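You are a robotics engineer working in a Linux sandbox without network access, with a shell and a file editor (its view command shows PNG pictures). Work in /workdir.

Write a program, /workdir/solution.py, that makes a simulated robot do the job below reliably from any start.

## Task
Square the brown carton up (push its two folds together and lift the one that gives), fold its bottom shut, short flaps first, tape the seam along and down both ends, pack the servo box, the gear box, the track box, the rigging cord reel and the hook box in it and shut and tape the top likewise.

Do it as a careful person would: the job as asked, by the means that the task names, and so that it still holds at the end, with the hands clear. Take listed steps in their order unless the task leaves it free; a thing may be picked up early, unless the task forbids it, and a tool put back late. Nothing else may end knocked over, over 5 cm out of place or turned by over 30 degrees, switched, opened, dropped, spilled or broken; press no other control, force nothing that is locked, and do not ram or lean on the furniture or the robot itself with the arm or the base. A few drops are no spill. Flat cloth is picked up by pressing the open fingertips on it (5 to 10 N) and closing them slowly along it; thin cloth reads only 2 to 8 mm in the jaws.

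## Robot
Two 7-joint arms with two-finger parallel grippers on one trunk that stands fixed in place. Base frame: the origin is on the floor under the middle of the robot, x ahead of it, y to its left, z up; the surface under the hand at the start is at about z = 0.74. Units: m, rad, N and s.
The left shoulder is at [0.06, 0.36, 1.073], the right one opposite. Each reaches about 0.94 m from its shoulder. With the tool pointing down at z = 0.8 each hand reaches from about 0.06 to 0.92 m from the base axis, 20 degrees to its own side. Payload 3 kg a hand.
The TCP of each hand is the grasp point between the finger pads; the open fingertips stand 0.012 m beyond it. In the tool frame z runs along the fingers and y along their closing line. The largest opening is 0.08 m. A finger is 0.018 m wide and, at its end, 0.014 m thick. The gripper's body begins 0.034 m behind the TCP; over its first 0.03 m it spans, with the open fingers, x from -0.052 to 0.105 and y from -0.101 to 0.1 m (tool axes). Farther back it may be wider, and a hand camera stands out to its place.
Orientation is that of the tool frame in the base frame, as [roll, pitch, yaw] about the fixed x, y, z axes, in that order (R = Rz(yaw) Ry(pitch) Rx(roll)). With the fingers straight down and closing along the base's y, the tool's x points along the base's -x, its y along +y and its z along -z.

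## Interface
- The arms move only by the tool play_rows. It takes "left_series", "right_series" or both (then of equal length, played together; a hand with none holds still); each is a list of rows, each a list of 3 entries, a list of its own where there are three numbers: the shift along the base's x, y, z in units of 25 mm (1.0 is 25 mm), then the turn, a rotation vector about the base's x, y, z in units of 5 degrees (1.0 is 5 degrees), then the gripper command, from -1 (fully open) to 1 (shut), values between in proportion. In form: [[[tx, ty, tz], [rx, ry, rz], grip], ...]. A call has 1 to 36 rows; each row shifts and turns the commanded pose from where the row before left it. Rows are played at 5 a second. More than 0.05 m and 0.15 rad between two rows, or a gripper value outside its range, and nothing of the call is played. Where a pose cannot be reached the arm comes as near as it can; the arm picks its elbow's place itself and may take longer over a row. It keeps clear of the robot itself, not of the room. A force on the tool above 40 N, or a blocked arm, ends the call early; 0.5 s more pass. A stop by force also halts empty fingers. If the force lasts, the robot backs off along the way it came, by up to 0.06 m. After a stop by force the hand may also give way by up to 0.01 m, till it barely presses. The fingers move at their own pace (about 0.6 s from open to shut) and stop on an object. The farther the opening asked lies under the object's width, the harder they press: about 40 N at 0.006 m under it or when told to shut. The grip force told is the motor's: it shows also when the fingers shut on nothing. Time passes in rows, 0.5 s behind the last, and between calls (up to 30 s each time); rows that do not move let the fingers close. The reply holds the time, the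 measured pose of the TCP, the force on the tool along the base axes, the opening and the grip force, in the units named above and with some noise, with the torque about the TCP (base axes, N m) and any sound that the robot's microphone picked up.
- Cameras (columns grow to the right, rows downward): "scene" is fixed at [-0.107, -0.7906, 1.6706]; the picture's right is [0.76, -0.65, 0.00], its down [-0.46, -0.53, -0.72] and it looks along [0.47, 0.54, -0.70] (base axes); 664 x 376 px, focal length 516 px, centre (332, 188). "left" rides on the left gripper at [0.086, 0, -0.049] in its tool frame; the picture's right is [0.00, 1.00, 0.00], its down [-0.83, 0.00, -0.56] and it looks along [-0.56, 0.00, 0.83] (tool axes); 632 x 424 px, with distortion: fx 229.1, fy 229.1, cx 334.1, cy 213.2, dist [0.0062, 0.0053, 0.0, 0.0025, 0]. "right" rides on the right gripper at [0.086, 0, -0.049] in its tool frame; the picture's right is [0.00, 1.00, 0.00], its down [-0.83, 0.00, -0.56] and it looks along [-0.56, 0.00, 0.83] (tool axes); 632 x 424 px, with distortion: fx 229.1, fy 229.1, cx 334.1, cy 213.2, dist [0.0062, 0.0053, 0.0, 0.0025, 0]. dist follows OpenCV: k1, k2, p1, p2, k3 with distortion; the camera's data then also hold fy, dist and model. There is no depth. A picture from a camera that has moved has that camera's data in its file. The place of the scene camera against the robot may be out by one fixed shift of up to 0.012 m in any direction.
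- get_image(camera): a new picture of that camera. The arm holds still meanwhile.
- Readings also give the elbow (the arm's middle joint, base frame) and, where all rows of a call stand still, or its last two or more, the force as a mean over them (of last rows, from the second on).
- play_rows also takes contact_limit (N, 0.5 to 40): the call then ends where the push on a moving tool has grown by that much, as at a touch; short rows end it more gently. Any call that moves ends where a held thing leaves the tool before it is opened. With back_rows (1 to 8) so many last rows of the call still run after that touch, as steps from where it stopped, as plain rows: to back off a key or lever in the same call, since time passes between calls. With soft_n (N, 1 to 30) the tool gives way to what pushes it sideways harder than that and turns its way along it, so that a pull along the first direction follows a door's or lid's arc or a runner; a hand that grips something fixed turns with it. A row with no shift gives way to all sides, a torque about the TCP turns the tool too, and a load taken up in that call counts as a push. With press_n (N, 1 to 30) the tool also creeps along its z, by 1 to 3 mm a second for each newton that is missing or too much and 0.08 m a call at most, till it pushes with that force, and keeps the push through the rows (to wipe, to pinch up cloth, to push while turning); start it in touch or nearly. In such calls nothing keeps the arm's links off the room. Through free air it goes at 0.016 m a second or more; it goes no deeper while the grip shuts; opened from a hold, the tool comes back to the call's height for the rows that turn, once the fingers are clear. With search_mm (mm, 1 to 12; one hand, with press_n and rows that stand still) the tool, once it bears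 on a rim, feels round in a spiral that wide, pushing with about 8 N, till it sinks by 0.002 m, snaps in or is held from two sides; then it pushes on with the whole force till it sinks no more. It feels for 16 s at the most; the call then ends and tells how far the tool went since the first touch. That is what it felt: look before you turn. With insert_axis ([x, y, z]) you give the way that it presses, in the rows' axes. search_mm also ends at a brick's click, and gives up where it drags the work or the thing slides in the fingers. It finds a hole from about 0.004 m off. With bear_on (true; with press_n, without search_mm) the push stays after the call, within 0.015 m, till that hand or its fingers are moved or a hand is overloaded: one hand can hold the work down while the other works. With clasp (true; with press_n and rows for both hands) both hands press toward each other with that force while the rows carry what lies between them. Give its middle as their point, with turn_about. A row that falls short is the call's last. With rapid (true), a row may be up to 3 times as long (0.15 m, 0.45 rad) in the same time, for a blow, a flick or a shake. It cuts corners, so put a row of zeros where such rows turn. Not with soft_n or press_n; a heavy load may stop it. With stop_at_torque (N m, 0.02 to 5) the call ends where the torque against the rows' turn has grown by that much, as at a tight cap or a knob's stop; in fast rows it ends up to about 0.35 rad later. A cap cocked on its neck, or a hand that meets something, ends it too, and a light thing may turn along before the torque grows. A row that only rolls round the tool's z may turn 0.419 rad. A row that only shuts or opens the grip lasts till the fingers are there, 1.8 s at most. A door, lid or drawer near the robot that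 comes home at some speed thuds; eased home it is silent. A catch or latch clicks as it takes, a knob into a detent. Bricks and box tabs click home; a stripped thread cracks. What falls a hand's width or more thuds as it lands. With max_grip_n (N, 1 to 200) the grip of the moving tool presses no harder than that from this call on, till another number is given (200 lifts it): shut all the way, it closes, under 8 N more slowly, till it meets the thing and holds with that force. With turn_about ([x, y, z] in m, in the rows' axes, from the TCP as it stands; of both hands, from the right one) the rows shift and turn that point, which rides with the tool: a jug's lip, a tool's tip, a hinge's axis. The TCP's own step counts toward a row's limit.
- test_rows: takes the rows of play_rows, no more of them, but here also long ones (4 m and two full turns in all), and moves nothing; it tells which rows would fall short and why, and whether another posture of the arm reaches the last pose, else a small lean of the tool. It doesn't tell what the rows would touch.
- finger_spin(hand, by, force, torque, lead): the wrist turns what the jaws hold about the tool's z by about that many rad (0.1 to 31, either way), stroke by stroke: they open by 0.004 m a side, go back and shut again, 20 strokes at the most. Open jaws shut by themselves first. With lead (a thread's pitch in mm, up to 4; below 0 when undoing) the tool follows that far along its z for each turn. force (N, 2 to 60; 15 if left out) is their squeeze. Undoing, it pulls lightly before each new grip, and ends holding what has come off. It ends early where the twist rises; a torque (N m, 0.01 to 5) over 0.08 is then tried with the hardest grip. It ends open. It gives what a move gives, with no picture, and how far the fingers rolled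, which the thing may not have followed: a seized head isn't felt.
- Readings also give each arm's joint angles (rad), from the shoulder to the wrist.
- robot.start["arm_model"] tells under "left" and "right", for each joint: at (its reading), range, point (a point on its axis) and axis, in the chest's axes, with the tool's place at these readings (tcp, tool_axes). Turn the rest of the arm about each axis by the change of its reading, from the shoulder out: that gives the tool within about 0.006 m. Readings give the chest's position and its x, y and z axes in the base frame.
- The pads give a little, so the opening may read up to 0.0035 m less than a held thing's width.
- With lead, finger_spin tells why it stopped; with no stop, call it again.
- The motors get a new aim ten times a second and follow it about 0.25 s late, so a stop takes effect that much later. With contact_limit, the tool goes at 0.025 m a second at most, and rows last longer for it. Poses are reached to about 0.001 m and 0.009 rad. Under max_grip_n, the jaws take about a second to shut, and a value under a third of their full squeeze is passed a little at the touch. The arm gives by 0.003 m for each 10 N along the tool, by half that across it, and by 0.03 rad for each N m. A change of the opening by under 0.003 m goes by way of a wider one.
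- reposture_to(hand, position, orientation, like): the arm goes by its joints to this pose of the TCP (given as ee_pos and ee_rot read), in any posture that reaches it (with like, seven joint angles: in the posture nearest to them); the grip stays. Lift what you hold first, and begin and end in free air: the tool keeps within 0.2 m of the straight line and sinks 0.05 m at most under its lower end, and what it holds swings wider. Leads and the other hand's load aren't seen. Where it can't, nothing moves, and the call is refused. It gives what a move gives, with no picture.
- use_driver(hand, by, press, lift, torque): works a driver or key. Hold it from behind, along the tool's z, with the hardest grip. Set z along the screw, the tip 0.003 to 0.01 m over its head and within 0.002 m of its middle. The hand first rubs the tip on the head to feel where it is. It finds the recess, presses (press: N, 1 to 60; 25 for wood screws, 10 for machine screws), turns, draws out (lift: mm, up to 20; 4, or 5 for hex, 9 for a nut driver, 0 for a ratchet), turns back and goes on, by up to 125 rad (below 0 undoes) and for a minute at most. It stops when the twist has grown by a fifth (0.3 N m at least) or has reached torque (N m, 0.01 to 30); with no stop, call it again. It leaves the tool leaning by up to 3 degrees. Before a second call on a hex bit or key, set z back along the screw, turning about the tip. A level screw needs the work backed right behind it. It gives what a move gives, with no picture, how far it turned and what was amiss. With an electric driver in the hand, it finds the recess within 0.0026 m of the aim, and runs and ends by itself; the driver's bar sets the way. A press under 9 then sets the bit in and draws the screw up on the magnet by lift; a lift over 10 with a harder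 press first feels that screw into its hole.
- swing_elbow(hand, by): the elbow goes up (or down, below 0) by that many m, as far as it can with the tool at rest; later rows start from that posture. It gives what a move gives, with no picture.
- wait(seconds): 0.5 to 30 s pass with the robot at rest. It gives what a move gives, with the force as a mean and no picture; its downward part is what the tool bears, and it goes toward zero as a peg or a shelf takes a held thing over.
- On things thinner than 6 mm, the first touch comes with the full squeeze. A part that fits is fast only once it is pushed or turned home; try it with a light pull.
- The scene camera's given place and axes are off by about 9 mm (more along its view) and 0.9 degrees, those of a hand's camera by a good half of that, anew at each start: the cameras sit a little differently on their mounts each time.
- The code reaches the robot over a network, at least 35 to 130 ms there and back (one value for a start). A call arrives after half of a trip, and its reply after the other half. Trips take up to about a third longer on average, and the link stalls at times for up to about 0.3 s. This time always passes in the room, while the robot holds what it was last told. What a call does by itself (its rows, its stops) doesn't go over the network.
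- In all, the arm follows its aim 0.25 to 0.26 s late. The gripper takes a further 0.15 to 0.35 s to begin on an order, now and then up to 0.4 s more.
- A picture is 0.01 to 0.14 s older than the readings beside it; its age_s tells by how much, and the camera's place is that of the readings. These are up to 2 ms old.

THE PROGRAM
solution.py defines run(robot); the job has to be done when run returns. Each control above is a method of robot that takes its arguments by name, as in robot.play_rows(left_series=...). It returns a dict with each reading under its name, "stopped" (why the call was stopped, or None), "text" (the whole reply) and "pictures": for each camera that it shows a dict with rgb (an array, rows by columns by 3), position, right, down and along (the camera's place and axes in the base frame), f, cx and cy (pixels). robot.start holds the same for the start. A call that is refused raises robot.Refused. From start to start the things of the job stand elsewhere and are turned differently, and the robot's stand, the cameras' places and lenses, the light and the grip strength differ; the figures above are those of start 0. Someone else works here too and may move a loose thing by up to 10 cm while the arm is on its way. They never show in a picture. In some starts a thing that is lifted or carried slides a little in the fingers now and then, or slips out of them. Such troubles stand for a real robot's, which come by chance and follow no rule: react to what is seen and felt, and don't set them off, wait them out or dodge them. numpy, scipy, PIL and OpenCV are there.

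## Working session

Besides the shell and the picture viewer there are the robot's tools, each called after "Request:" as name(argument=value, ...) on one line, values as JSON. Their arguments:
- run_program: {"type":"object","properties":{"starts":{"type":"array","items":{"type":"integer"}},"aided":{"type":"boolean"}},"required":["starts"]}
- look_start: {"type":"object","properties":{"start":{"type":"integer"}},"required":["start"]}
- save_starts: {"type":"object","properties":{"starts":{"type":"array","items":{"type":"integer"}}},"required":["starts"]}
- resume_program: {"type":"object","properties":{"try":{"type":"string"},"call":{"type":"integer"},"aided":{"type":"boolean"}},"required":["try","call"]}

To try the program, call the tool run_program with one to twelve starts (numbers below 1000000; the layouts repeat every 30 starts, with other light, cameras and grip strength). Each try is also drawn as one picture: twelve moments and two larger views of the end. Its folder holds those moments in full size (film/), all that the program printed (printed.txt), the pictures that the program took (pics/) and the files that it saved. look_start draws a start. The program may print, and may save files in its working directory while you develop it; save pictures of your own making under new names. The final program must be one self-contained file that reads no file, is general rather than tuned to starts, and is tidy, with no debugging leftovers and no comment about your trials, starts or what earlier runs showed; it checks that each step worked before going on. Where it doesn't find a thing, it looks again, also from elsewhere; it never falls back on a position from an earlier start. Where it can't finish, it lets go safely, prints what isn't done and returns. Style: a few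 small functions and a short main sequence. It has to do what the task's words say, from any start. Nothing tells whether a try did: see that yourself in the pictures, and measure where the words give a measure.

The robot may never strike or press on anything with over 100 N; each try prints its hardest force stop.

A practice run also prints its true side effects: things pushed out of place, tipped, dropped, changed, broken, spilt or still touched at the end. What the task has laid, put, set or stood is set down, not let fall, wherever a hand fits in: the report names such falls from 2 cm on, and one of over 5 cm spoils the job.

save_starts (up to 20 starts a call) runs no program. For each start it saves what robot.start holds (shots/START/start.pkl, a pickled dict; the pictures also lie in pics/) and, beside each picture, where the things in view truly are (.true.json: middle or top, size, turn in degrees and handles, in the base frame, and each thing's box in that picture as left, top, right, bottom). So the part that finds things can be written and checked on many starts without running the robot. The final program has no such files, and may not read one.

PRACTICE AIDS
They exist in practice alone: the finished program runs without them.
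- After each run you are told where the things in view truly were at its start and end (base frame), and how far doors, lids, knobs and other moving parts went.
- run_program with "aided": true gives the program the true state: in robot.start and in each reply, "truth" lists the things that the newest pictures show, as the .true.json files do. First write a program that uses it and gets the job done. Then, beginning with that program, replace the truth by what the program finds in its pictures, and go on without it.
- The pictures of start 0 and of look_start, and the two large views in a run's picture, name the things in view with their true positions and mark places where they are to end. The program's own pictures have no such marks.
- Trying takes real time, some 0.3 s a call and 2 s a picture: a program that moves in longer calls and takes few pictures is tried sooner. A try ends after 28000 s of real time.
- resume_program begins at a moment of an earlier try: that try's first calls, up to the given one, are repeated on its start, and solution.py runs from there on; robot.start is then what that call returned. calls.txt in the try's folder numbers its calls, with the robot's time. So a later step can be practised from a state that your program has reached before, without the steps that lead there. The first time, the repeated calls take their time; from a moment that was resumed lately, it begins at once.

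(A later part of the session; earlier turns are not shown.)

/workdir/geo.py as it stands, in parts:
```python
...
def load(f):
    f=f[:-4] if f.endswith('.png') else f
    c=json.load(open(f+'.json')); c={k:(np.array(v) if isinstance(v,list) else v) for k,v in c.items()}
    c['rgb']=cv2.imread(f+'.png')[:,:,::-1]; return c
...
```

Request:
run_program(starts=[60,74,86,77], aided=true)

```text
start 60: the program ran to its end; ended at 905 s after 457 calls; force stops 0; side effects: none; picture: runs/057_start60/film.png
truly, at the start (base frame, m): brown carton middle [0.423, -0.085, 0.742], turned -81.0 degrees; servo box middle [0.422, 0.191, 0.759], turned -87.0 degrees; brown carton inside top [0.384, -0.091, 0.813], turned -81.0 degrees; gear box middle [0.421, 0.091, 0.758], turned -96.0 degrees; track box middle [0.332, 0.184, 0.76], turned -94.0 degrees; rigging cord reel middle [0.33, 0.082, 0.76], turned 89.0 degrees; hook box middle [0.508, 0.125, 0.761], turned -85.0 degrees; yellow duster middle [0.585, 0.359, 0.756]; blue bench towel middle [0.445, 0.39, 0.756]; leaflet middle [0.75, -0.175, 0.873], turned -90.0 degrees; brown carton back top flap middle [0.526, -0.21, 0.751], turned to 0.0 degrees (shut 90.0, open 0.0); brown carton right top flap middle [0.527, -0.24, 0.744], turned to -0.0 degrees (shut 90.0, open 0.0); brown carton back wall middle [0.446, -0.223, 0.751], turned to 178.0 degrees (shut 90.0, open 0.0); brown carton right wall middle [0.451, -0.253, 0.744], turned to 2.0 degrees (shut 90.0, open 0.0); goods board middle [0.416, 0.141, 0.743], turned -91.0 degrees; brown carton front top flap middle [0.504, -0.072, 0.742], turned to 0.0 degrees (shut 90.0, open 0.0)
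truly, at the end (base frame, m): brown carton middle [0.481, -0.06, 0.789], turned -1.0 degrees; servo box middle [0.479, -0.161, 0.757], turned -91.0 degrees; brown carton inside top [0.48, -0.132, 0.748], turned -1.0 degrees; gear box middle [0.454, 0.115, 0.758], turned -95.0 degrees; track box middle [0.529, -0.131, 0.762], turned -91.0 degrees; rigging cord reel middle [0.331, 0.082, 0.76], turned 89.0 degrees; hook box middle [0.508, 0.125, 0.761], turned -85.0 degrees; red tape gun middle [0.467, -0.462, 0.775], turned 0.0 degrees; brown carton back top flap middle [0.479, -0.204, 0.869], turned to 0.9 degrees (shut 90.0, open 0.0); brown carton front top flap middle [0.481, -0.061, 0.87], turned to 0.2 degrees (shut 90.0, open 0.0); tape gun board middle [0.465, -0.465, 0.743], turned -91.0 degrees; yellow duster middle [0.585, 0.359, 0.756]; brown carton right top flap middle [0.582, -0.134, 0.865], turned to 0.0 degrees (shut 90.0, open 0.0); goods board middle [0.417, 0.141, 0.743], turned -91.0 degrees; brown carton back wall middle [0.479, -0.204, 0.787], turned to 90.1 degrees (shut 90.0, open 0.0); blue bench towel middle [0.445, 0.39, 0.756]
truly, parts that move: brown carton back top flap turns from 90 (shut) to 0 (open) degrees: 0 at the start, -0.3 to 2.1 on the way, 0.9 at the end; brown carton right top flap turns from 90 (shut) to 0 (open) degrees: -0 at the start, -0 to -0 on the way, 0 at the end; brown carton back wall turns from 90 (shut) to 0 (open) degrees: 178 at the start, 45 to 178 on the way, 90.1 at the end; brown carton right wall turns from 90 (shut) to 0 (open) degrees: 2 at the start, 2 to 135 on the way, 89.9 at the end; brown carton front top flap turns from 90 (shut) to 0 (open) degrees: 0 at the start, 0 to 0.9 on the way, 0.2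 at the end; brown carton left top flap turns from 90 (shut) to 0 (open) degrees: 0 at the start, 0 to 0 on the way, -0 at the end; brown carton left wall turns from 90 (shut) to 0 (open) degrees: 2 at the start, 2 to 135 on the way, 89.9 at the end; brown carton left bottom flap turns from 90 (shut) to 0 (open) degrees: 0 at the start, 0 to 134.2 on the way, 89.9 at the end
Mishap: the tape did not run off all the way
Mishap: stopped in row 7 (left hand): the held thing left the tool; the commanded pose is now the measured one
Mishap: stopped in row 7 (left hand): the held thing left the tool; the commanded pose is now the measured one
Mishap: stopped in row 6 (left hand): the force on the tool changed by as much as was asked; the commanded pose now lies on the row's line, as far along as the tool got
Mishap: stopped in row 6 (left hand): the force on the tool changed by as much as was asked; the commanded pose now lies on the row's line, as far along as the tool got
Mishap: the rigging cord reel has been moved
Mishap: the rigging cord reel has been moved
Mishap: stopped in row 9 (left hand): the force on the tool changed by as much as was asked; the commanded pose now lies on the row's line, as far along as the tool got
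Mishap: stopped in row 9 (left hand): the force on the tool changed by as much as was asked; the commanded pose now lies on the row's line, as far along as the tool got
Mishap: stopped in row 6 (left hand): the force on the tool changed by as much as was asked; the commanded pose now lies on the row's line, as far along as the tool got
Mishap: stopped in row 6 (left hand): the force on the tool changed by as much as was asked; the commanded pose now lies on the row's line, as far along as the tool got
Mishap: stopped in row 8 (left hand): the force on the tool changed by as much as was asked; the commanded pose now lies on the row's line, as far along as the tool got
Mishap: stopped in row 9 (left hand): the force on the tool changed by as much as was asked; the commanded pose now lies on the row's line, as far along as the tool got
Mishap: left out: gear box, hook box
Not done: packing it, folding its top, taping its top

start 74: the program ran to its end; ended at 439 s after 210 calls; force stops 0; side effects: none; picture: runs/057_start74/film.png
truly, at the start (base frame, m): brown carton middle [0.56, -0.19, 0.742], turned -74.0 degrees; servo box middle [0.549, 0.09, 0.759], turned -83.0 degrees; brown carton inside top [0.522, -0.201, 0.813], turned -74.0 degrees; gear box middle [0.554, -0.01, 0.758], turned -92.0 degrees; track box middle [0.46, 0.078, 0.76], turned -90.0 degrees; rigging cord reel middle [0.464, -0.024, 0.76], turned 93.0 degrees; hook box middle [0.639, 0.029, 0.761], turned -81.0 degrees; red tape gun middle [0.569, -0.548, 0.775], turned 0.0 degrees; brown carton back bottom flap middle [0.521, -0.347, 0.751], turned to 0.0 degrees (shut 90.0, open 0.0); brown carton right bottom flap middle [0.533, -0.375, 0.744], turned to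 -0.0 degrees (shut 90.0, open 0.0); brown carton back wall middle [0.599, -0.324, 0.751], turned to 178.0 degrees (shut 90.0, open 0.0); goods board middle [0.547, 0.04, 0.743], turned -87.0 degrees; tape gun board middle [0.568, -0.548, 0.743], turned -90.0 degrees; blue bench towel middle [0.545, 0.29, 0.756]; brown carton back top flap middle [0.677, -0.302, 0.751], turned to 0.0 degrees (shut 90.0, open 0.0); yellow duster middle [0.685, 0.259, 0.756]
truly, at the end (base frame, m): brown carton middle [0.498, -0.163, 0.856], turned -152.0 degrees; servo box middle [0.549, 0.09, 0.759], turned -83.0 degrees; brown carton inside top [0.532, -0.226, 0.896], turned -152.0 degrees; gear box middle [0.554, -0.01, 0.758], turned -92.0 degrees; track box middle [0.46, 0.078, 0.76], turned -90.0 degrees; rigging cord reel middle [0.464, -0.024, 0.76], turned 93.0 degrees; hook box middle [0.639, 0.029, 0.761], turned -81.0 degrees; brown carton back bottom flap middle [0.553, -0.266, 0.926], turned to 48.7 degrees (shut 90.0, open 0.0); brown carton right bottom flap middle [0.474, -0.258, 0.9], turned to 86.8 degrees (shut 90.0, open 0.0); brown carton back wall middle [0.566, -0.29, 0.856], turned to 90.3 degrees (shut 90.0, open 0.0); brown carton front bottom flap middle [0.51, -0.185, 0.928], turned to 44.6 degrees (shut 90.0, open 0.0); brown carton left bottom flap middle [0.59, -0.195, 0.9], turned to 86.4 degrees (shut 90.0, open 0.0); brown carton right wall middle [0.442, -0.275, 0.856], turned to 89.7 degrees (shut 90.0, open 0.0); red tape gun middle [0.568, -0.545, 0.775], turned 1.0 degrees; blue bench towel middle [0.545, 0.29, 0.756]; brown carton back top flap middle [0.566, -0.29, 0.775], turned to 0.3 degrees (shut 90.0, open 0.0)
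truly, parts that move: brown carton back bottom flap turns from 90 (shut) to 0 (open) degrees: 0 at the start, 0 to 85.8 on the way, 48.7 at the end; brown carton right bottom flap turns from 90 (shut) to 0 (open) degrees: -0 at the start, -0 to 134.3 on the way, 86.8 at the end; brown carton back wall turns from 90 (shut) to 0 (open) degrees: 178 at the start, 45 to 178 on the way, 90.3 at the end; brown carton back top flap turns from 90 (shut) to 0 (open) degrees: 0 at the start, -0.6 to 0.9 on the way, 0.3 at the end; brown carton left wall turns from 90 (shut) to 0 (open) degrees: 2 at the start, 2 to 135 on the way, 89.7 at the end; brown carton left top flap turns from 90 (shut) to 0 (open) degrees: 0 at the start, 0 to 0 on the way, 0 at the end; brown carton left bottom flap turns from 90 (shut) to 0 (open) degrees: 0 at the start, 0 to 134.3 on the way, 86.4 at the end; brown carton front top flap turns from 90 (shut) to 0 (open) degrees: 0 at the start, -0.3 to 1 on the way, 0.6 at the end
Mishap: the carton is nowhere to be seen
Mishap: stopped in row 14 (right hand): the held thing left the tool; the commanded pose is now the measured one
Mishap: the carton is nowhere to be seen
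Mishap: three tries at making the carton "taped" went wrong
Not done: taping its bottom, packing it, folding its top, taping its top

start 86: the program ran to its end; ended at 1293 s after 598 calls; force stops 0; side effects: none; picture: runs/057_start86/film.png
truly, at the start (base frame, m): brown carton middle [0.517, -0.042, 0.742], turned -75.0 degrees; servo box middle [0.483, 0.248, 0.76], turned -86.0 degrees; brown carton inside top [0.479, -0.052, 0.813], turned -75.0 degrees; gear box middle [0.483, 0.148, 0.758], turned -95.0 degrees; track box middle [0.393, 0.239, 0.761], turned -93.0 degrees; rigging cord reel middle [0.393, 0.137, 0.76], turned 90.0 degrees; hook box middle [0.57, 0.183, 0.761], turned -84.0 degrees; yellow duster middle [0.635, 0.408, 0.756]; leaflet middle [0.8, -0.125, 0.873], turned -90.0 degrees; brown carton back top flap middle [0.632, -0.156, 0.751], turned to 0.0 degrees (shut 90.0, open 0.0); blue bench towel middle [0.495, 0.44, 0.756]; goods board middle [0.478, 0.198, 0.743], turned -90.0 degrees; brown carton back wall middle [0.554, -0.177, 0.751], turned to 178.0 degrees (shut 90.0, open 0.0); brown carton right wall middle [0.561, -0.206, 0.744], turned to 2.0 degrees (shut 90.0, open 0.0); brown carton front top flap middle [0.595, -0.021, 0.742], turned to 0.0 degrees (shut 90.0, open 0.0); brown carton back bottom flap middle [0.475, -0.198, 0.751], turned to 0.0 degrees (shut 90.0, open 0.0)
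truly, at the end (base frame, m): brown carton middle [0.49, -0.023, 0.787], turned 39.0 degrees; red tape gun middle [0.51, -0.383, 0.775], turned -5.0 degrees; brown carton right top flap middle [0.587, -0.038, 0.829], turned to 89.9 degrees (shut 90.0, open 0.0); brown carton front top flap middle [0.512, -0.051, 0.833], turned to 90.3 degrees (shut 90.0, open 0.0); goods board middle [0.478, 0.198, 0.744], turned -90.0 degrees; tape gun board middle [0.506, -0.382, 0.743], turned -98.0 degrees; brown carton right wall middle [0.615, -0.016, 0.787], turned to 89.8 degrees (shut 90.0, open 0.0); blue club t-shirt middle [0.655, -0.665, 0.771]; brown carton back top flap middle [0.558, -0.107, 0.833], turned to 89.7 degrees (shut 90.0, open 0.0); yellow duster middle [0.635, 0.408, 0.756]; blue bench towel middle [0.495, 0.44, 0.756]; brown carton left top flap middle [0.483, -0.121, 0.829], turned to 89.9 degrees (shut 90.0, open 0.0)
truly, parts that move: brown carton back top flap turns from 90 (shut) to 0 (open) degrees: 0 at the start, -1.3 to 90.2 on the way, 89.7 at the end; brown carton back wall turns from 90 (shut) to 0 (open) degrees: 178 at the start, 45 to 178 on the way, 90.2 at the end; brown carton right wall turns from 90 (shut) to 0 (open) degrees: 2 at the start, 2 to 135 on the way, 89.8 at the end; brown carton front top flap turns from 90 (shut) to 0 (open) degrees: 0 at the start, -0.5 to 90.3 on the way, 90.3 at the end; brown carton back bottom flap turns from 90 (shut) to 0 (open) degrees: 0 at the start, -0.3 to 90.2 on the way, 90 at the end; brown carton left top flap turns from 90 (shut) to 0 (open) degrees: 0 at the start, 0 to 132.7 on the way, 89.9 at the end; brown carton left wall turns from 90 (shut) to 0 (open) degrees: 2 at the start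, 2 to 135 on the way, 89.8 at the end; brown carton left bottom flap turns from 90 (shut) to 0 (open) degrees: 0 at the start, 0 to 134.1 on the way, 89.7 at the end
Mishap: the tape did not run off all the way
Mishap: stopped in row 13 (right hand): the held thing left the tool; the commanded pose is now the measured one
Mishap: stopped in row 10 (right hand): the force on the tool changed by as much as was asked; the commanded pose now lies on the row's line, as far along as the tool got
Mishap: the tape did not run off all the way
Mishap: the tape did not run off all the way
Mishap: the tape did not run off all the way
Mishap: three tries at making the carton "taped" went wrong
Not done: taping its top

start 77: the program ran to its end; ended at 639 s after 300 calls; force stops 0; side effects: none; picture: runs/057_start77/film.png
truly, at the start (base frame, m): brown carton middle [0.555, -0.091, 0.742], turned -93.0 degrees; servo box middle [0.544, 0.184, 0.759], turned -85.0 degrees; brown carton inside top [0.515, -0.089, 0.813], turned -93.0 degrees; gear box middle [0.546, 0.084, 0.758], turned -94.0 degrees; track box middle [0.455, 0.175, 0.76], turned -92.0 degrees; rigging cord reel middle [0.456, 0.073, 0.76], turned 91.0 degrees; hook box middle [0.633, 0.121, 0.761], turned -83.0 degrees; yellow duster middle [0.685, 0.358, 0.756]; brown carton back bottom flap middle [0.467, -0.227, 0.751], turned to 0.0 degrees (shut 90.0, open 0.0); brown carton front bottom flap middle [0.474, -0.087, 0.742], turned to 0.0 degrees (shut 90.0, open 0.0); brown carton left bottom flap middle [0.479, -0.058, 0.748], turned to 0.0 degrees (shut 90.0, open 0.0); brown carton back wall middle [0.548, -0.231, 0.751], turned to 178.0 degrees (shut 90.0, open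 0.0); goods board middle [0.54, 0.134, 0.743], turned -89.0 degrees; brown carton left wall middle [0.556, -0.061, 0.748], turned to 2.0 degrees (shut 90.0, open 0.0); blue bench towel middle [0.545, 0.39, 0.756]; brown carton back top flap middle [0.63, -0.235, 0.751], turned to 0.0 degrees (shut 90.0, open 0.0)
truly, at the end (base frame, m): brown carton middle [0.501, -0.071, 0.856], turned -145.0 degrees; servo box middle [0.544, 0.184, 0.759], turned -85.0 degrees; brown carton inside top [0.542, -0.13, 0.896], turned -145.0 degrees; gear box middle [0.56, 0.111, 0.758], turned -93.0 degrees; track box middle [0.455, 0.175, 0.76], turned -92.0 degrees; rigging cord reel middle [0.456, 0.073, 0.76], turned 91.0 degrees; hook box middle [0.633, 0.121, 0.761], turned -83.0 degrees; red tape gun middle [0.55, -0.459, 0.775], turned -12.0 degrees; brown carton back bottom flap middle [0.563, -0.16, 0.902], turned to 89.5 degrees (shut 90.0, open 0.0); brown carton left bottom flap middle [0.596, -0.092, 0.898], turned to 90.0 degrees (shut 90.0, open 0.0); brown carton right bottom flap middle [0.488, -0.168, 0.898], turned to 90.0 degrees (shut 90.0, open 0.0); brown carton back wall middle [0.583, -0.189, 0.856], turned to 90.3 degrees (shut 90.0, open 0.0); brown carton front bottom flap middle [0.522, -0.101, 0.902], turned to 90.3 degrees (shut 90.0, open 0.0); tape gun board middle [0.551, -0.459, 0.743], turned -102.0 degrees; brown carton left wall middle [0.625, -0.072, 0.856], turned to 89.7 degrees (shut 90.0, open 0.0); goods board middle [0.54, 0.134, 0.743], turned -89.0 degrees
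truly, parts that move: brown carton back bottom flap turns from 90 (shut) to 0 (open) degrees: 0 at the start, -0.1 to 90.1 on the way, 89.5 at the end; brown carton front bottom flap turns from 90 (shut) to 0 (open) degrees: 0 at the start, 0 to 90.4 on the way, 90.3 at the end; brown carton left bottom flap turns from 90 (shut) to 0 (open) degrees: 0 at the start, 0 to 134.2 on the way, 90 at the end; brown carton back wall turns from 90 (shut) to 0 (open) degrees: 178 at the start, 45 to 178 on the way, 90.3 at the end; brown carton left wall turns from 90 (shut) to 0 (open) degrees: 2 at the start, 2 to 135 on the way, 89.7 at the end; brown carton back top flap turns from 90 (shut) to 0 (open) degrees: 0 at the start, -0.5 to 2.3 on the way, 1 at the end; brown carton left top flap turns from 90 (shut) to 0 (open) degrees: 0 at the start, 0 to 0 on the way, 0 at the end; brown carton front top flap turns from 90 (shut) to 0 (open) degrees: 0 at the start, -0.7 to 1.4 on the way, 0.2 at the end
Mishap: the tape did not run off all the way
Mishap: the tape did not run off all the way
Mishap: the tape did not run off all the way
Mishap: three tries at making the carton "taped" went wrong
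Not done: taping its bottom, packing it, folding its top, taping its top
```

```bash
cd /workdir && python3 sm.py 057 | cut -c1-330
```

```text
== 057_start60 457 905.3 s play_rows
    d44 F2.3 F4.4!r d29!r d10!r far top-95/12!r top-86/12 top-65/12!r top86/12!rrrrr top95/12 corner d8 F0.1 F1.3 F3.7!r F4.8 d27!r F5.2 d38!r d42 d44 F5.7 lean 41 laid 13!s away
   [MISHAP the tape did not run off all the way] t=373 [0.471, -0.066, 0.856] -146.0 90  L [ 0.  0. -0.] R [-0.  0. -0.]
    d44 F3.4 F4.8!r d28!r d10!r far top-95/12!r top-86/12!r top-66/12!r top86/12!rrrrr top96/11 corner d8 F0.2 F0.8 F4.8!r d25!r d39!r lean 41 laid 14!s away
     TXT t=578 ['stopped in row 7 (left hand): the held thing left the tool; the commanded pose is now the measured one']
   [MISHAP stopped in row 7 (left hand): the held thing left the tool; the commanded pose is now the measured one] t=580 [0.48, -0.059, 0.787] -1.0 89  L [-0. -0.  0.] R [0. 0. 0.]
   INSIDE servo box False None
     TXT t=605 ['stopped in row 7 (left hand): the held thing left the tool; the commanded pose is now the measured one']
   [MISHAP stopped in row 7 (left hand): the held thing left the tool; the commanded pose is now the measured one] t=607 [0.48, -0.059, 0.787] -1.0 89  L [ 0.  0. -0.] R [ 0. -0.  0.]
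   INSIDE servo box False None
     TXT t=627 ["stopped in row 6 (left hand): the force on the tool changed by as much as was asked; the commanded pose now lies on the row's line, as far along as the tool got"]
   [MISHAP stopped in row 6 (left hand): the force on the tool changed by as much as was asked; the commanded pose now lies on the row's line, as far along as the tool got] t=628 [0.48, -0.059,
   INSIDE gear box False None
     TXT t=648 ["stopped in row 6 (left hand): the force on the tool changed by as much as was asked; the commanded pose now lies on the row's line, as far along as the tool got"]
   [MISHAP stopped in row 6 (left hand): the force on the tool changed by as much as was asked; the commanded pose now lies on the row's line, as far along as the tool got] t=650 [0.48, -0.059,
   INSIDE gear box False None
   LOOK46 t=699 l rigging cord reel None  | disc 0.53 
   [MISHAP the rigging cord reel has been moved] t=701 [0.48, -0.059, 0.787] -1.0 89  L [ 0. -0. -0.] R [-0.  0. -0.]
   INSIDE rigging cord reel False None
   LOOK50 t=721 l rigging cord reel None  | disc 0.53 
   [MISHAP the rigging cord reel has been moved] t=723 [0.48, -0.059, 0.787] -1.0 89  L [ 0. -0. -0.] R [ 0.  0. -0.]
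     TXT t=744 ["stopped in row 9 (left hand): the force on the tool changed by as much as was asked; the commanded pose now lies on the row's line, as far along as the tool got"]
   [MISHAP stopped in row 9 (left hand): the force on the tool changed by as much as was asked; the commanded pose now lies on the row's line, as far along as the tool got] t=746 [0.48, -0.059,
   INSIDE hook box False None
     TXT t=767 ["stopped in row 9 (left hand): the force on the tool changed by as much as was asked; the commanded pose now lies on the row's line, as far along as the tool got"]
   [MISHAP stopped in row 9 (left hand): the force on the tool changed by as much as was asked; the commanded pose now lies on the row's line, as far along as the tool got] t=769 [0.48, -0.059,
   INSIDE hook box False None
     TXT t=817 ["stopped in row 6 (left hand): the force on the tool changed by as much as was asked; the commanded pose now lies on the row's line, as far along as the tool got"]
   [MISHAP stopped in row 6 (left hand): the force on the tool changed by as much as was asked; the commanded pose now lies on the row's line, as far along as the tool got] t=819 [0.481, -0.06,
   INSIDE gear box False None
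     TXT t=838 ["stopped in row 6 (left hand): the force on the tool changed by as much as was asked; the commanded pose now lies on the row's line, as far along as the tool got"]
   [MISHAP stopped in row 6 (left hand): the force on the tool changed by as much as was asked; the commanded pose now lies on the row's line, as far along as the tool got] t=840 [0.481, -0.06,
   INSIDE gear box False None
     TXT t=862 ["stopped in row 8 (left hand): the force on the tool changed by as much as was asked; the commanded pose now lies on the row's line, as far along as the tool got"]
   [MISHAP stopped in row 8 (left hand): the force on the tool changed by as much as was asked; the commanded pose now lies on the row's line, as far along as the tool got] t=864 [0.481, -0.06,
   INSIDE hook box False None
     TXT t=886 ["stopped in row 9 (left hand): the force on the tool changed by as much as was asked; the commanded pose now lies on the row's line, as far along as the tool got"]
   [MISHAP stopped in row 9 (left hand): the force on the tool changed by as much as was asked; the commanded pose now lies on the row's line, as far along as the tool got] t=887 [0.481, -0.06,
   INSIDE hook box False None
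   [MISHAP left out: gear box, hook box] t=897 [0.481, -0.06, 0.789] -1.0 91  L [ 0. -1. -0.] R [ 0. -0. -0.]
== 057_start74 210 439.3 s play_rows
   LOOK19 t=295 l carton None  | roof 0.74 
   LOOK20 t=297 l carton None  | roof 0.78 
   LOOK21 t=300 l carton None  | roof 0.65 
   LOOK22 t=303 l carton None  | roof 0.71 
   LOOK23 t=306 l carton None  | roof 0.72 
   LOOK24 t=309 l carton None  | roof 0.96 
   LOOK25 t=312 l carton None  | roof 0.60 
   [MISHAP the carton is nowhere to be seen] t=322 [0.498, -0.163, 0.856] -152.0 90 bB=49 fB=45 lB=86 L [-0.  0.  0.] R [-0.  0. -0.]
     TXT t=352 ['stopped in row 14 (right hand): the held thing left the tool; the commanded pose is now the measured one']
   [MISHAP stopped in row 14 (right hand): the held thing left the tool; the commanded pose is now the measured one] t=354 [0.498, -0.163, 0.856] -152.0 90 bB=49 lB=86 rB=87 L [0. 0. 0.] R [-0.
   LOOK32 t=391 l carton None  | roof 0.59 
   LOOK33 t=394 l carton None  | roof 0.78 
   LOOK34 t=397 l carton None  | roof 0.58 
   LOOK35 t=400 l carton None  | roof 0.73 
   LOOK36 t=403 l carton None  | roof 0.75 
   LOOK37 t=406 l carton None  | roof 0.83 
   LOOK38 t=409 l carton None  | roof 0.61 
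   [MISHAP the carton is nowhere to be seen] t=420 [0.498, -0.163, 0.856] -152.0 90 bB=49 fB=45 lB=86 L [-0.  0.  0.] R [-0. -0. -0.]
   [MISHAP three tries at making the carton "taped" went wrong] t=432 [0.498, -0.163, 0.856] -152.0 90 bB=49 fB=45 lB=86 rB=87 L [ 0.  0. -0.] R [-0.  1.  0.]
== 057_start77 300 639.2 s play_rows
   LOOK17 t=263 r tape gun 0.541 -0.454 -11 err -12.2 2.0 1.5 | red 1.60 
    d44 F2.7 F4.2!r d28 F4.2!r d11!r far top-95/12!r top-88/12 top-65/12!r top86/12!rrrrr top94/12 corner d8 F0.4 F4.7!r d26!r F4.9 d38!r F4.9 d42 d45 lean 41 laid 13!s away
   [MISHAP the tape did not run off all the way] t=367 [0.497, -0.07, 0.856] -146.0 90  L [ 0. -0. -0.] R [-0.  0.  0.]
   LOOK21 t=387 r tape gun 0.540 -0.454 -10 err -10.9 2.3 2.0 | red 1.60 
    d44 F2.5 F4.2!r d30!r d9 F4.7!r far top-95/14!r top-86/13 top-67/13!r top86/14!rrrrr top93/13 corner d7 F-0.2 F3.2!r F4.6 F5.2 d27!r F4.4 F5.4 d38!r d42 d45 lean 41 laid 13!s away
   [MISHAP the tape did not run off all the way] t=495 [0.499, -0.071, 0.856] -146.0 90  L [ 0. -0.  0.] R [-0.  0. -0.]
   LOOK25 t=516 r tape gun 0.541 -0.456 -11 err -10.5 0.3 1.3 | red 1.57 
    d44 F2.5 F3.7!r d28!r d11 F4.0!r far top-95/14!r top-86/14 top-66/14!r top84/14!rrrrr top97/14 corner d8 F-0.2 F3.2 F4.8!r d27!r d38!r F3.9 F5.0 d42 d45 F5.8 lean 41 laid 13!s away
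   [MISHAP the tape did not run off all the way] t=620 [0.501, -0.071, 0.856] -145.0 90  L [0. 0. 0.] R [-0.  0. -0.]
   [MISHAP three tries at making the carton "taped" went wrong] t=632 [0.501, -0.071, 0.856] -145.0 90  L [-0. -0. -0.] R [-0.  1. -0.]
== 057_start86 598 1292.7 s play_rows
    d44 F2.2 F4.0!r d28!r d9 F4.8!r far top-95/14!r top-86/14 top-67/14!r top86/14!rrrrr top96/14 corner d7 F1.7 F4.0!r F4.4 F5.2 d26!r d38 F5.7!r d42 d46 lean 41 laid 13!s away
   [MISHAP the tape did not run off all the way] t=371 [0.492, -0.015, 0.856] -143.0 90  L [-0.  0.  0.] R [-0. -0. -0.]
     TXT t=402 ['stopped in row 13 (right hand): the held thing left the tool; the commanded pose is now the measured one']
   [MISHAP stopped in row 13 (right hand): the held thing left the tool; the commanded pose is now the measured one] t=404 [0.492, -0.015, 0.856] -143.0 90  L [0. 0. 0.] R [ 0.  0. -0.]
    d44 F3.2 F4.8!r d28!r d11!r far top-94/12!r top-86/12!r top-66/12!r top85/12!rrrrr top100/11 corner d9 F-0.3 F2.8 F3.3!r d27!r d39!r lean 41 laid 14!s away
     TXT t=576 ["stopped in row 10 (right hand): the force on the tool changed by as much as was asked; the commanded pose now lies on the row's line, as far along as the tool got"]
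   [MISHAP stopped in row 10 (right hand): the force on the tool changed by as much as was asked; the commanded pose now lies on the row's line, as far along as the tool got] t=576 [0.483, -0.0
     MOVED t=778 rigging cord reel [ 0.406 -0.033  0.77 ] [ 0.439 -0.157  0.77 ]
     MOVED t=858 rigging cord reel [ 0.438 -0.159  0.769] [ 0.438 -0.085  0.77 ]
     TXT t=1006 ['heard: snap, rip, snap, rip, snap, rip, snap, rip']
    d44 F2.5 F4.7!r d29!r d8!r far top-94/12!r top-87/12 top-65/12!r top86/12!rrrrr top94/12 corner d9 F-0.1 F3.9!r F5.0 d25!r F4.9 d40!r d42 d44 lean 41 laid 13!srsrsrsr away
     TXT t=1021 ["stopped in row 18 (right hand): the force on the tool changed by as much as was asked; the commanded pose now lies on the row's line, as far along as the tool got"]
   [MISHAP the tape did not run off all the way] t=1023 [0.489, -0.021, 0.787] 38.0 90  L [ 0.  0. -0.] R [ 0.  0. -0.]
     TXT t=1129 ['heard: snap, rip, snap, rip, snap']
    d44 F2.8 F4.2!r d30!r d10!r far top-95/11!r top-87/11 top-66/11!r top87/12!rrrrr top95/12 corner d8 F0.1 F0.9 F4.8!r d27!r d37 d43!r d44 F5.2 lean 41 laid 13!srsrs away
   [MISHAP the tape did not run off all the way] t=1148 [0.49, -0.022, 0.787] 38.0 90  L [0. 0. 0.] R [-0.  0.  0.]
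     TXT t=1256 ['heard: snap, rip, snap, rip, snap, rip, snap, rip']
    d45 F3.3 F4.2!r d27!r d11!r far top-95/12!r top-87/13 top-65/12!r top87/13!rrrrr top95/12 corner d7 F0.3 F2.8 F4.7!r d26!r F5.6 d36 d42!r d46 lean 41 laid 13!srsrsrsr away
   [MISHAP the tape did not run off all the way] t=1273 [0.49, -0.023, 0.787] 39.0 90  L [-0. -0. -0.] R [-0. -0. -0.]
   [MISHAP three tries at making the carton "taped" went wrong] t=1285 [0.49, -0.023, 0.787] 39.0 90  L [ 0. -0.  0.] R [0. 1. 0.]
```

```bash
cd /workdir && python3 sm.py 055 | grep -E "^==|d4" | cut -c1-260; python3 sm.py 054 | grep -E "^==|d4"| cut -c1-260; cat t_ends.py; grep -n "LOOK" runs/057_start77/log.txt | cut -c1-150 | tail -16
```

```text
== 055_start12 390 863.6 s play_rows
    d43 F2.8 F3.7!r d28 F4.2!r d8!r far top-72/14!rr top84/14!rrrrrr top95/14 corner d7 F0.3 F4.2!r d28 F4.3!r d39!r lean 41 laid 14!s away
    d43 F2.5 F4.1!r d27 F4.2!r d8!r far top-72/13!rr top88/13!rrrrrr top94/13 corner d8 F0.0 F4.1!r d28!r d40!r lean 41 laid 14!s away
== 055_start20 375 840.5 s play_rows
    d44 F0.4 F4.0!r d27!r d9!r far top-73/15!rr top85/15!rrrrrr top95/14 corner!r d27 F1.3 F4.1!r d40!r lean 41 laid 14!s away
    d40 F1.1 F5.0!r d25!r d7!r far top-72/18!rr top84/17!rrrrr top95/17!r corner!r d26 F0.6 F4.1!r d39!r lean 41 laid 14!s away
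== 055_start24 450 1024.7 s reposture_to
    d45 F1.7 F3.9 F4.5 F4.3 d41!r d29!r d10!r far top-71/13!r top85/13!rrrrrr top95/13 corner d7 F-0.2 F3.5!r F3.4 F4.6 d28!r F4.7 d39!r d44 F4.5 F4.5 d48 lean 41 laid 13!s away
    d45 F2.1 F4.3!r d29!r d10!r far top-73/13!rr top85/13!rrrrrr top100/12 corner d7 F0.0 F0.4 F4.0!r d28!r d40!r lean 41 laid 14!s away
    d43 F3.0 F3.9!r d28!r d10!r far top-71/12!rr top86/12!rrrrrr top95/12 corner d8 F-0.2 F3.8!r d29!r d41!r lean 41 laid 14!s away
== 055_start3 429 972.8 s reposture_to
    d42 F3.4 F4.6!r d27!r d7 F4.7!r far top-73/15!rr top88/16!rrrrrr top94/16 corner!r d27 F3.3 F4.1!r d41!r lean 41 laid 14!s away
    d40 F0.2 F4.6!r d23 F4.8 d18!r d5 far!r top-73/12!r top85/12!rrrrrr top95/12 corner d7 F0.5 F3.7!r F5.0 d28!r F5.7 d40!r d44 d48!sr lean 41 laid 13!s away
    d44 F2.3 F4.9!r d27!r d8!r far top-72/14!rr top86/14!rrrrrr top95/14 corner!r d25 F2.6 F4.4!r d39!r lean 41 laid 14!s away
== 054_start24 310 717.4 s play_rows
    d43 F2.8 F3.7!r d29 F4.4!r d9!r far top-72/14!rr top85/14!rrrrrr top101/14 corner!r d8 F0.8 F3.8 F3.8 F4.7 F4.7 F5.2 F5.2!r d32!r d45 F4.5 F5.2 F5.2 F5.4 F5.8 F5.6 F5.7 F5.6 lean 50 [ 98.6!s away
    d45 F2.9 F4.2 F4.3 F4.5 F4.4 F4.6 F4.5 F4.5 d30!r d11!r far top-71/16!rr top86/16!rrrrrr top98/15 corner d8 F-0.3 F3.9!r d29!r d42!r lean 41 [114.1 -0.5!s away
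    d44 F2.7 F3.8 F4.4 F4.3 F4.3 F4.6 F4.7 F4.5 d30!r d10!r far top-72/16!rr top85/16!rrrrrr top102/14 corner d9 F-0.1 F3.6!r d30!r d43 F4.5 F4.1 F4.2 F4.4 F4.1 F4.6 F4.7 F4.7 lean 44 [103.5 -1.5!s away
== 054_start28 456 1143.3 s play_rows
    d44 F0.8 F4.0!r d29 F4.5!r d9!r far top-73/13!rr top86/13!rrrrrr top97/13 corner d8 F3.9!r d29 F4.3!r d43!r lean 41 [115.3 1.1!s away
    d43 F2.0 F4.2!r d29!r d10!r far top-72/15!rr top82/15!rrrrr top96/15!r corner!r d10 F2.8 F4.7 F5.1 F4.4 F4.6 F5.5 F6.1 F5.7 d32!r d44!r lean 50 [109.5 1.4!sr away!s
    d43 F1.4 F4.4!r d29!r d10!r far top-72/12!rr top83/12!rrrrrr top97/11 corner d9 F-0.1 F2.7 F3.7!r d32!r d45!r lean 41 [113.5 0.4!s away
def run(robot):
    job=Job(robot); arms,eyes=job.arms,job.eyes
    eyes.errors={h:np.zeros(6) for h in HANDS}
    arms.park()
    T=truth(robot.get_image(camera='scene')); t=T['brown carton']; u=heading(t['yaw']); c=vec(*t['centre']); u=u*np.sign(u[0]); 
    s=np.sign((vec(*T['back wall']['centre'])-c)@left_of(u)) if 'back wall' in T else -1
    c=c+s*left_of(u)*.0715; log(c,u)
    for sg,lean,back,up in((1,0,.07,.125),(-1,-10,.08,.115)):
        R=rot(Z,bearing(u))@rot(Z,0 if sg>0 else 179)@rot(Y,lean)@DOWN
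        p=c-sg*u*(.1+back)+Z*up-R@CAMERA
        if sg<0: arms.move(right=[(vec(.5,-.2,1.1),rot(Z,100)@DOWN)])
        try: arms.move(right=[(level(p,1.05),R,-1),(p,)],still=2)
        except Trouble as e: log(e)
        eyes.picture('right'); arms.move(right=[(level(p,1.08),)])
26:LOOK12 t=136 r open 0.490 -0.133 92 err 0.9 0.7 1.6 | open 1.48, tube 1.05 
28:LOOK13 t=188 r half 0.491 -0.134 91 err 0.2 0.3 0.9 | half 1.57, open 1.45 lB=81 rB=81
30:LOOK14 t=212 r half 0.535 -0.130 33 err -3.2 -1.2 -0.6 | half 1.61, half 0.98 bW=92 lB=81 lW=88 rB=81 rW=88
32:LOOK15 t=254 r roof 0.536 -0.131 33 err -0.2 -0.5 0.2 | roof 1.80, half 0.98 bB=48 fB=45 lB=87 rB=87
33:LOOK16 t=260 r tape gun 0.551 -0.460 -12 err -1.0 -1.6 -0.1 | red 1.87 
34:LOOK17 t=263 r tape gun 0.541 -0.454 -11 err -12.2 2.0 1.5 | red 1.60 
36:LOOK18 t=280 l roof 0.536 -0.131 33 err -0.5 -0.3 -0.5 | roof 1.70 bB=48 fB=45 lB=87 rB=87
68:LOOK19 t=379 r taped 0.536 -0.131 34 err -1.0 -0.4 -0.4 | roof 1.28, taped 1.73 0.95 
69:LOOK20 t=384 r tape gun 0.549 -0.459 -12 err -1.2 -0.7 0.4 | red 1.87 
70:LOOK21 t=387 r tape gun 0.540 -0.454 -10 err -10.9 2.3 2.0 | red 1.60 
72:LOOK22 t=404 l taped 0.535 -0.131 33 err -1.9 0.2 -1.1 | taped 1.82 0.89 
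106:LOOK23 t=507 r taped 0.539 -0.131 34 err -1.0 -0.9 0.3 | taped 1.78 0.95, taped 1.78 0.95 
107:LOOK24 t=514 r tape gun 0.549 -0.460 -12 err -1.3 -1.4 0.2 | red 1.87 
108:LOOK25 t=516 r tape gun 0.541 -0.456 -11 err -10.5 0.3 1.3 | red 1.57 
110:LOOK26 t=533 l taped 0.538 -0.131 34 err -1.3 -0.7 -0.4 | taped 1.80 0.89 
144:LOOK27 t=632 r taped 0.542 -0.131 35 err -1.0 -0.9 -0.2 | taped 1.80 0.97, taped 1.80 0.97 
```

View /workdir/runs/057_start77/film.png

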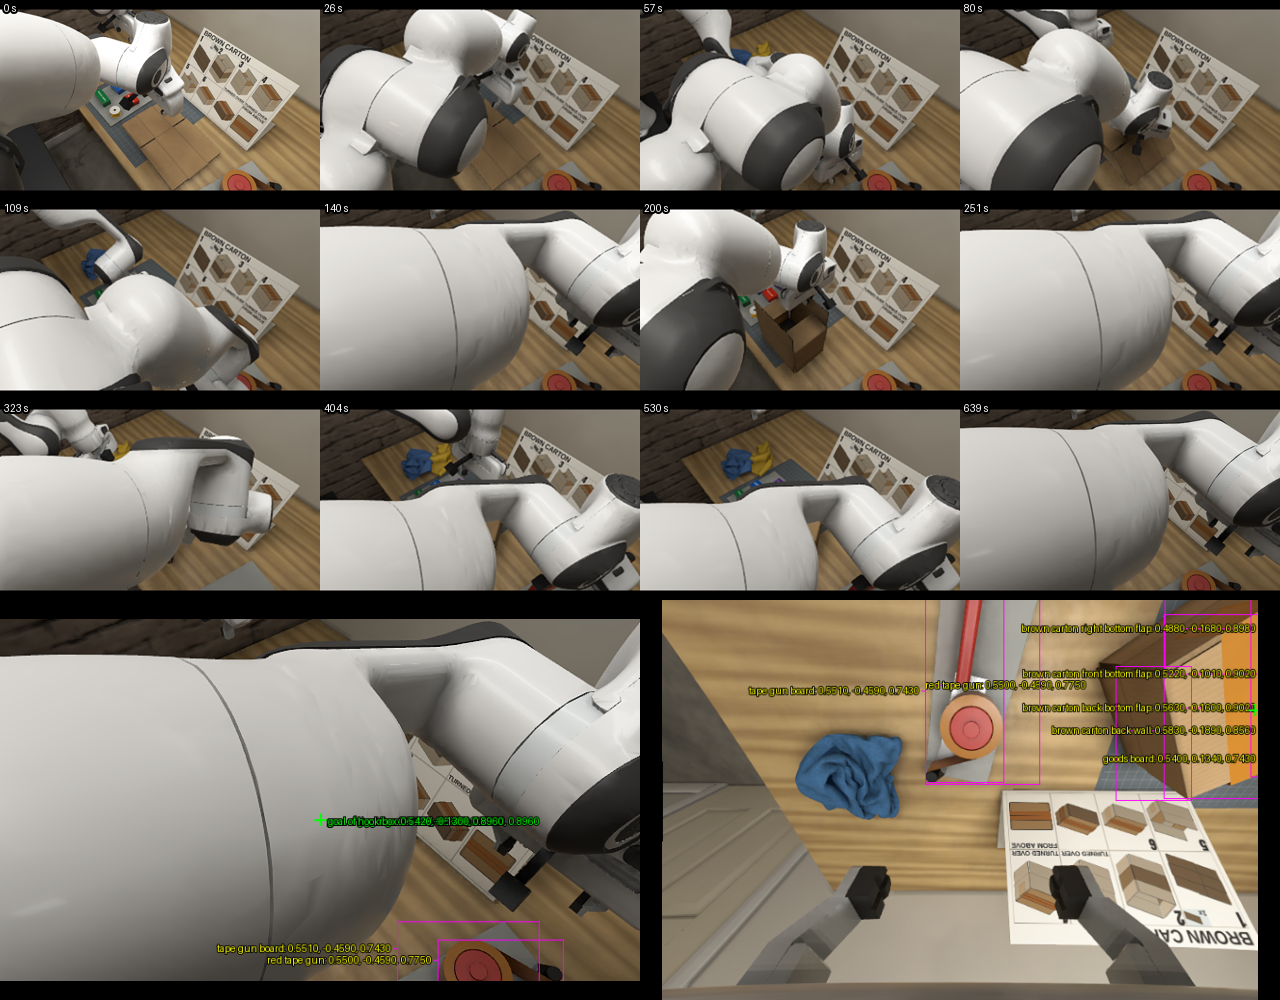

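```bash
cd /workdir && cat > tz.py <<'E'
import sys,looks,cv2,numpy as np
ims=[]
for a in sys.argv[1:]:
    run,i=a.split(':'); d=looks.load('runs/%s/look%02d.pkl'%(run,int(i))); im=d['pic']['rgb'][::-1,::-1,::-1][90:400,150:480]
    im=cv2.resize(np.ascontiguousarray(im),None,fx=2,fy=2,interpolation=cv2.INTER_CUBIC); cv2.putText(im,a,(5,15),0,.5,(255,255,255),1); ims.append(im)
if len(ims)%2: ims.append(ims[0]*0)
cv2.imwrite('v/a.png',np.vstack([np.hstack(ims[i:i+2]) for i in range(0,len(ims),2)]))
E
grep -E "LOOK.*taped" runs/057_start60/log.txt runs/057_start86/log.txt | cut -c1-130; python3 tz.py 057_start77:19 057_start86:19 057_start60:19 055_start12:19; sed -n 37,67p runs/057_start77/log.txt | cut -c1-140
```

```text
runs/057_start60/log.txt:LOOK20 t=387 r taped 0.510 -0.126 34 err -2.4 0.2 -0.1 | roof 1.34, taped 1.71 0.68 
runs/057_start60/log.txt:LOOK23 t=414 l taped 0.509 -0.127 34 err -3.4 -0.0 0.1 | taped 1.75 0.81 
runs/057_start60/log.txt:LOOK24 t=507 r taped 0.512 -0.127 34 err -1.7 0.1 -0.6 | taped 1.76 0.65, taped 1.76 0.65 
runs/057_start60/log.txt:LOOK25 t=561 r open 0.479 -0.129 -1 err -0.7 2.2 0.3 | open 1.90, taped 1.88 0.00 
runs/057_start86/log.txt:LOOK20 t=382 r taped 0.534 -0.074 37 err -2.4 -0.4 0.4 | roof 1.34, taped 1.80 0.97 
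runs/057_start86/log.txt:LOOK23 t=413 r taped 0.534 -0.074 37 err -2.4 -0.4 0.4 | taped 1.84 0.89, taped 1.84 0.89 
runs/057_start86/log.txt:LOOK26 t=440 l taped 0.534 -0.074 37 err -3.3 -0.5 0.2 | taped 1.76 0.92 
runs/057_start86/log.txt:LOOK27 t=531 r taped 0.536 -0.075 38 err -1.7 -0.6 -0.2 | taped 1.82 0.92, taped 1.82 0.92 
runs/057_start86/log.txt:LOOK28 t=588 r open 0.420 -0.069 5 err 2.2 0.8 1.6 | taped 1.20 0.00, open 1.17 
runs/057_start86/log.txt:LOOK29 t=590 r open 0.419 -0.068 4 err 1.0 1.9 0.9 | open 1.89, taped 1.88 0.00 
runs/057_start86/log.txt:LOOK58 t=1035 r taped 0.533 -0.079 39 err -1.2 0.1 0.6 | roof 1.30, taped 1.78 1.00 
runs/057_start86/log.txt:LOOK61 t=1062 l taped 0.533 -0.079 38 err -1.6 0.0 0.4 | taped 1.81 0.92 
runs/057_start86/log.txt:LOOK62 t=1160 r taped 0.533 -0.079 39 err -1.2 -0.4 0.6 | taped 1.79 0.97, taped 1.79 0.97 
runs/057_start86/log.txt:LOOK65 t=1188 l taped 0.533 -0.080 39 err -1.8 -0.6 0.6 | taped 1.81 0.95 
runs/057_start86/log.txt:LOOK66 t=1285 r taped 0.534 -0.080 39 err -1.4 -0.6 0.1 | taped 1.78 1.00, taped 1.78 1.00 
[astride] t=288 [0.497, -0.07, 0.856] -147.0 90 bB=88 fB=88 L [ 0. -1. 11.] R [ 0.  0. -4.]
    rise [-120.6   -0.4  -44.1] F [-0. -0. -1.] T 0.14 0.0217 
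    bear 2.7 [-117.1   -0.8  -44. ] F [-1.  1.  0.] T -0.33 0.0217 
    bear 4.2 [-116.1   -0.5  -43.6] F [-4. -0.  1.] T -0.60 0.0217  rip
    rise [-115.8   -0.5  -27.9] F [-5. -0. -1.] T -0.57 0.0217 
    bear 4.2 [-115.1   -0.8  -27.6] F [-4.  1.  0.] T -0.62 0.0217  rip
    rise [-114.8   -0.9  -10.9] F [-5.  0.  1.] T -0.66 0.0217  rip
    far [-114.6   -1.    -3.6] F [-4.  0. -1.] T -0.62 0.0217 
    top [-94.6  -0.9  11.7] F [ 0. -0.  7.] T 0.20 0.0217  rip
    top [-87.9   0.8  11.9] F [-1.  0.  9.] T -0.08 0.0217 
    top [-64.9  -0.9  12. ] F [-1. -0.  8.] T -0.02 0.0217  rip
    top [86.3  1.5 12.1] F [ 0. -1.  9.] T -0.14 0.0217  rip, rip, rip, rip rip
[sideways] t=327 [0.497, -0.07, 0.856] -147.0 90  L [1. 1. 9.] R [ 0. -0.  5.]
    top [94.3  0.4 11.9] F [-1.  0.  7.] T -0.22 0.0217 
    corner [119.9  -0.3  -8.1] F [0. 0. 0.] T 0.30 0.0217 
    rise [120.   -0.2  -8. ] F [0. 0. 0.] T 0.21 0.0217 
    bear 0.4 [114.9  -0.9  -7.7] F [ 1. -1. -1.] T 0.34 0.0217 
    bear 4.7 [114.   -1.2 -10.6] F [ 5. -0.  0.] T 0.83 0.0217  rip
    rise [113.9  -1.  -26.3] F [5. 1. 0.] T 0.79 0.0217  rip
    bear 4.9 [113.6  -0.9 -26.8] F [ 6. -0.  1.] T 0.85 0.0217 
    rise [113.5  -0.8 -38.4] F [5. 1. 2.] T 0.72 0.0217  rip
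    bear 4.9 [113.3  -0.8 -38.8] F [ 5.  1. -0.] T 0.85 0.0217 
    rise [113.3  -1.2 -42.5] F [ 5. -0.  1.] T 0.89 0.0217 
    rise [113.1  -0.8 -44.6] F [ 6. -1.  1.] T 0.86 0.0217 
  TXT t=349 ['heard: snap']
    lean 41 laid 13 [112.6  -0.1 -41.9] F [ 4. -1.  1.] T 0.75 0.0219  snap
    away [   0.  -219.   100.4] F [ 1. -0.  0.] T 0.25 0.022 
[gun down] t=365 [0.497, -0.07, 0.856] -146.0 90 89.7 L [-0.  0. -0.] R [-1.  0. -1.]
[MISHAP the tape did not run off all the way] t=367 [0.497, -0.07, 0.856] -146.0 90  L [ 0. -0. -0.] R [-0.  0.  0.]
  posture t=374 [ 0.18 -0.07  0.12] [ 0.44 -0.14 -0.58]
  posture t=375 [ 0.18 -0.07  0.12] [ 0.12 -0.13 -0.28]
```

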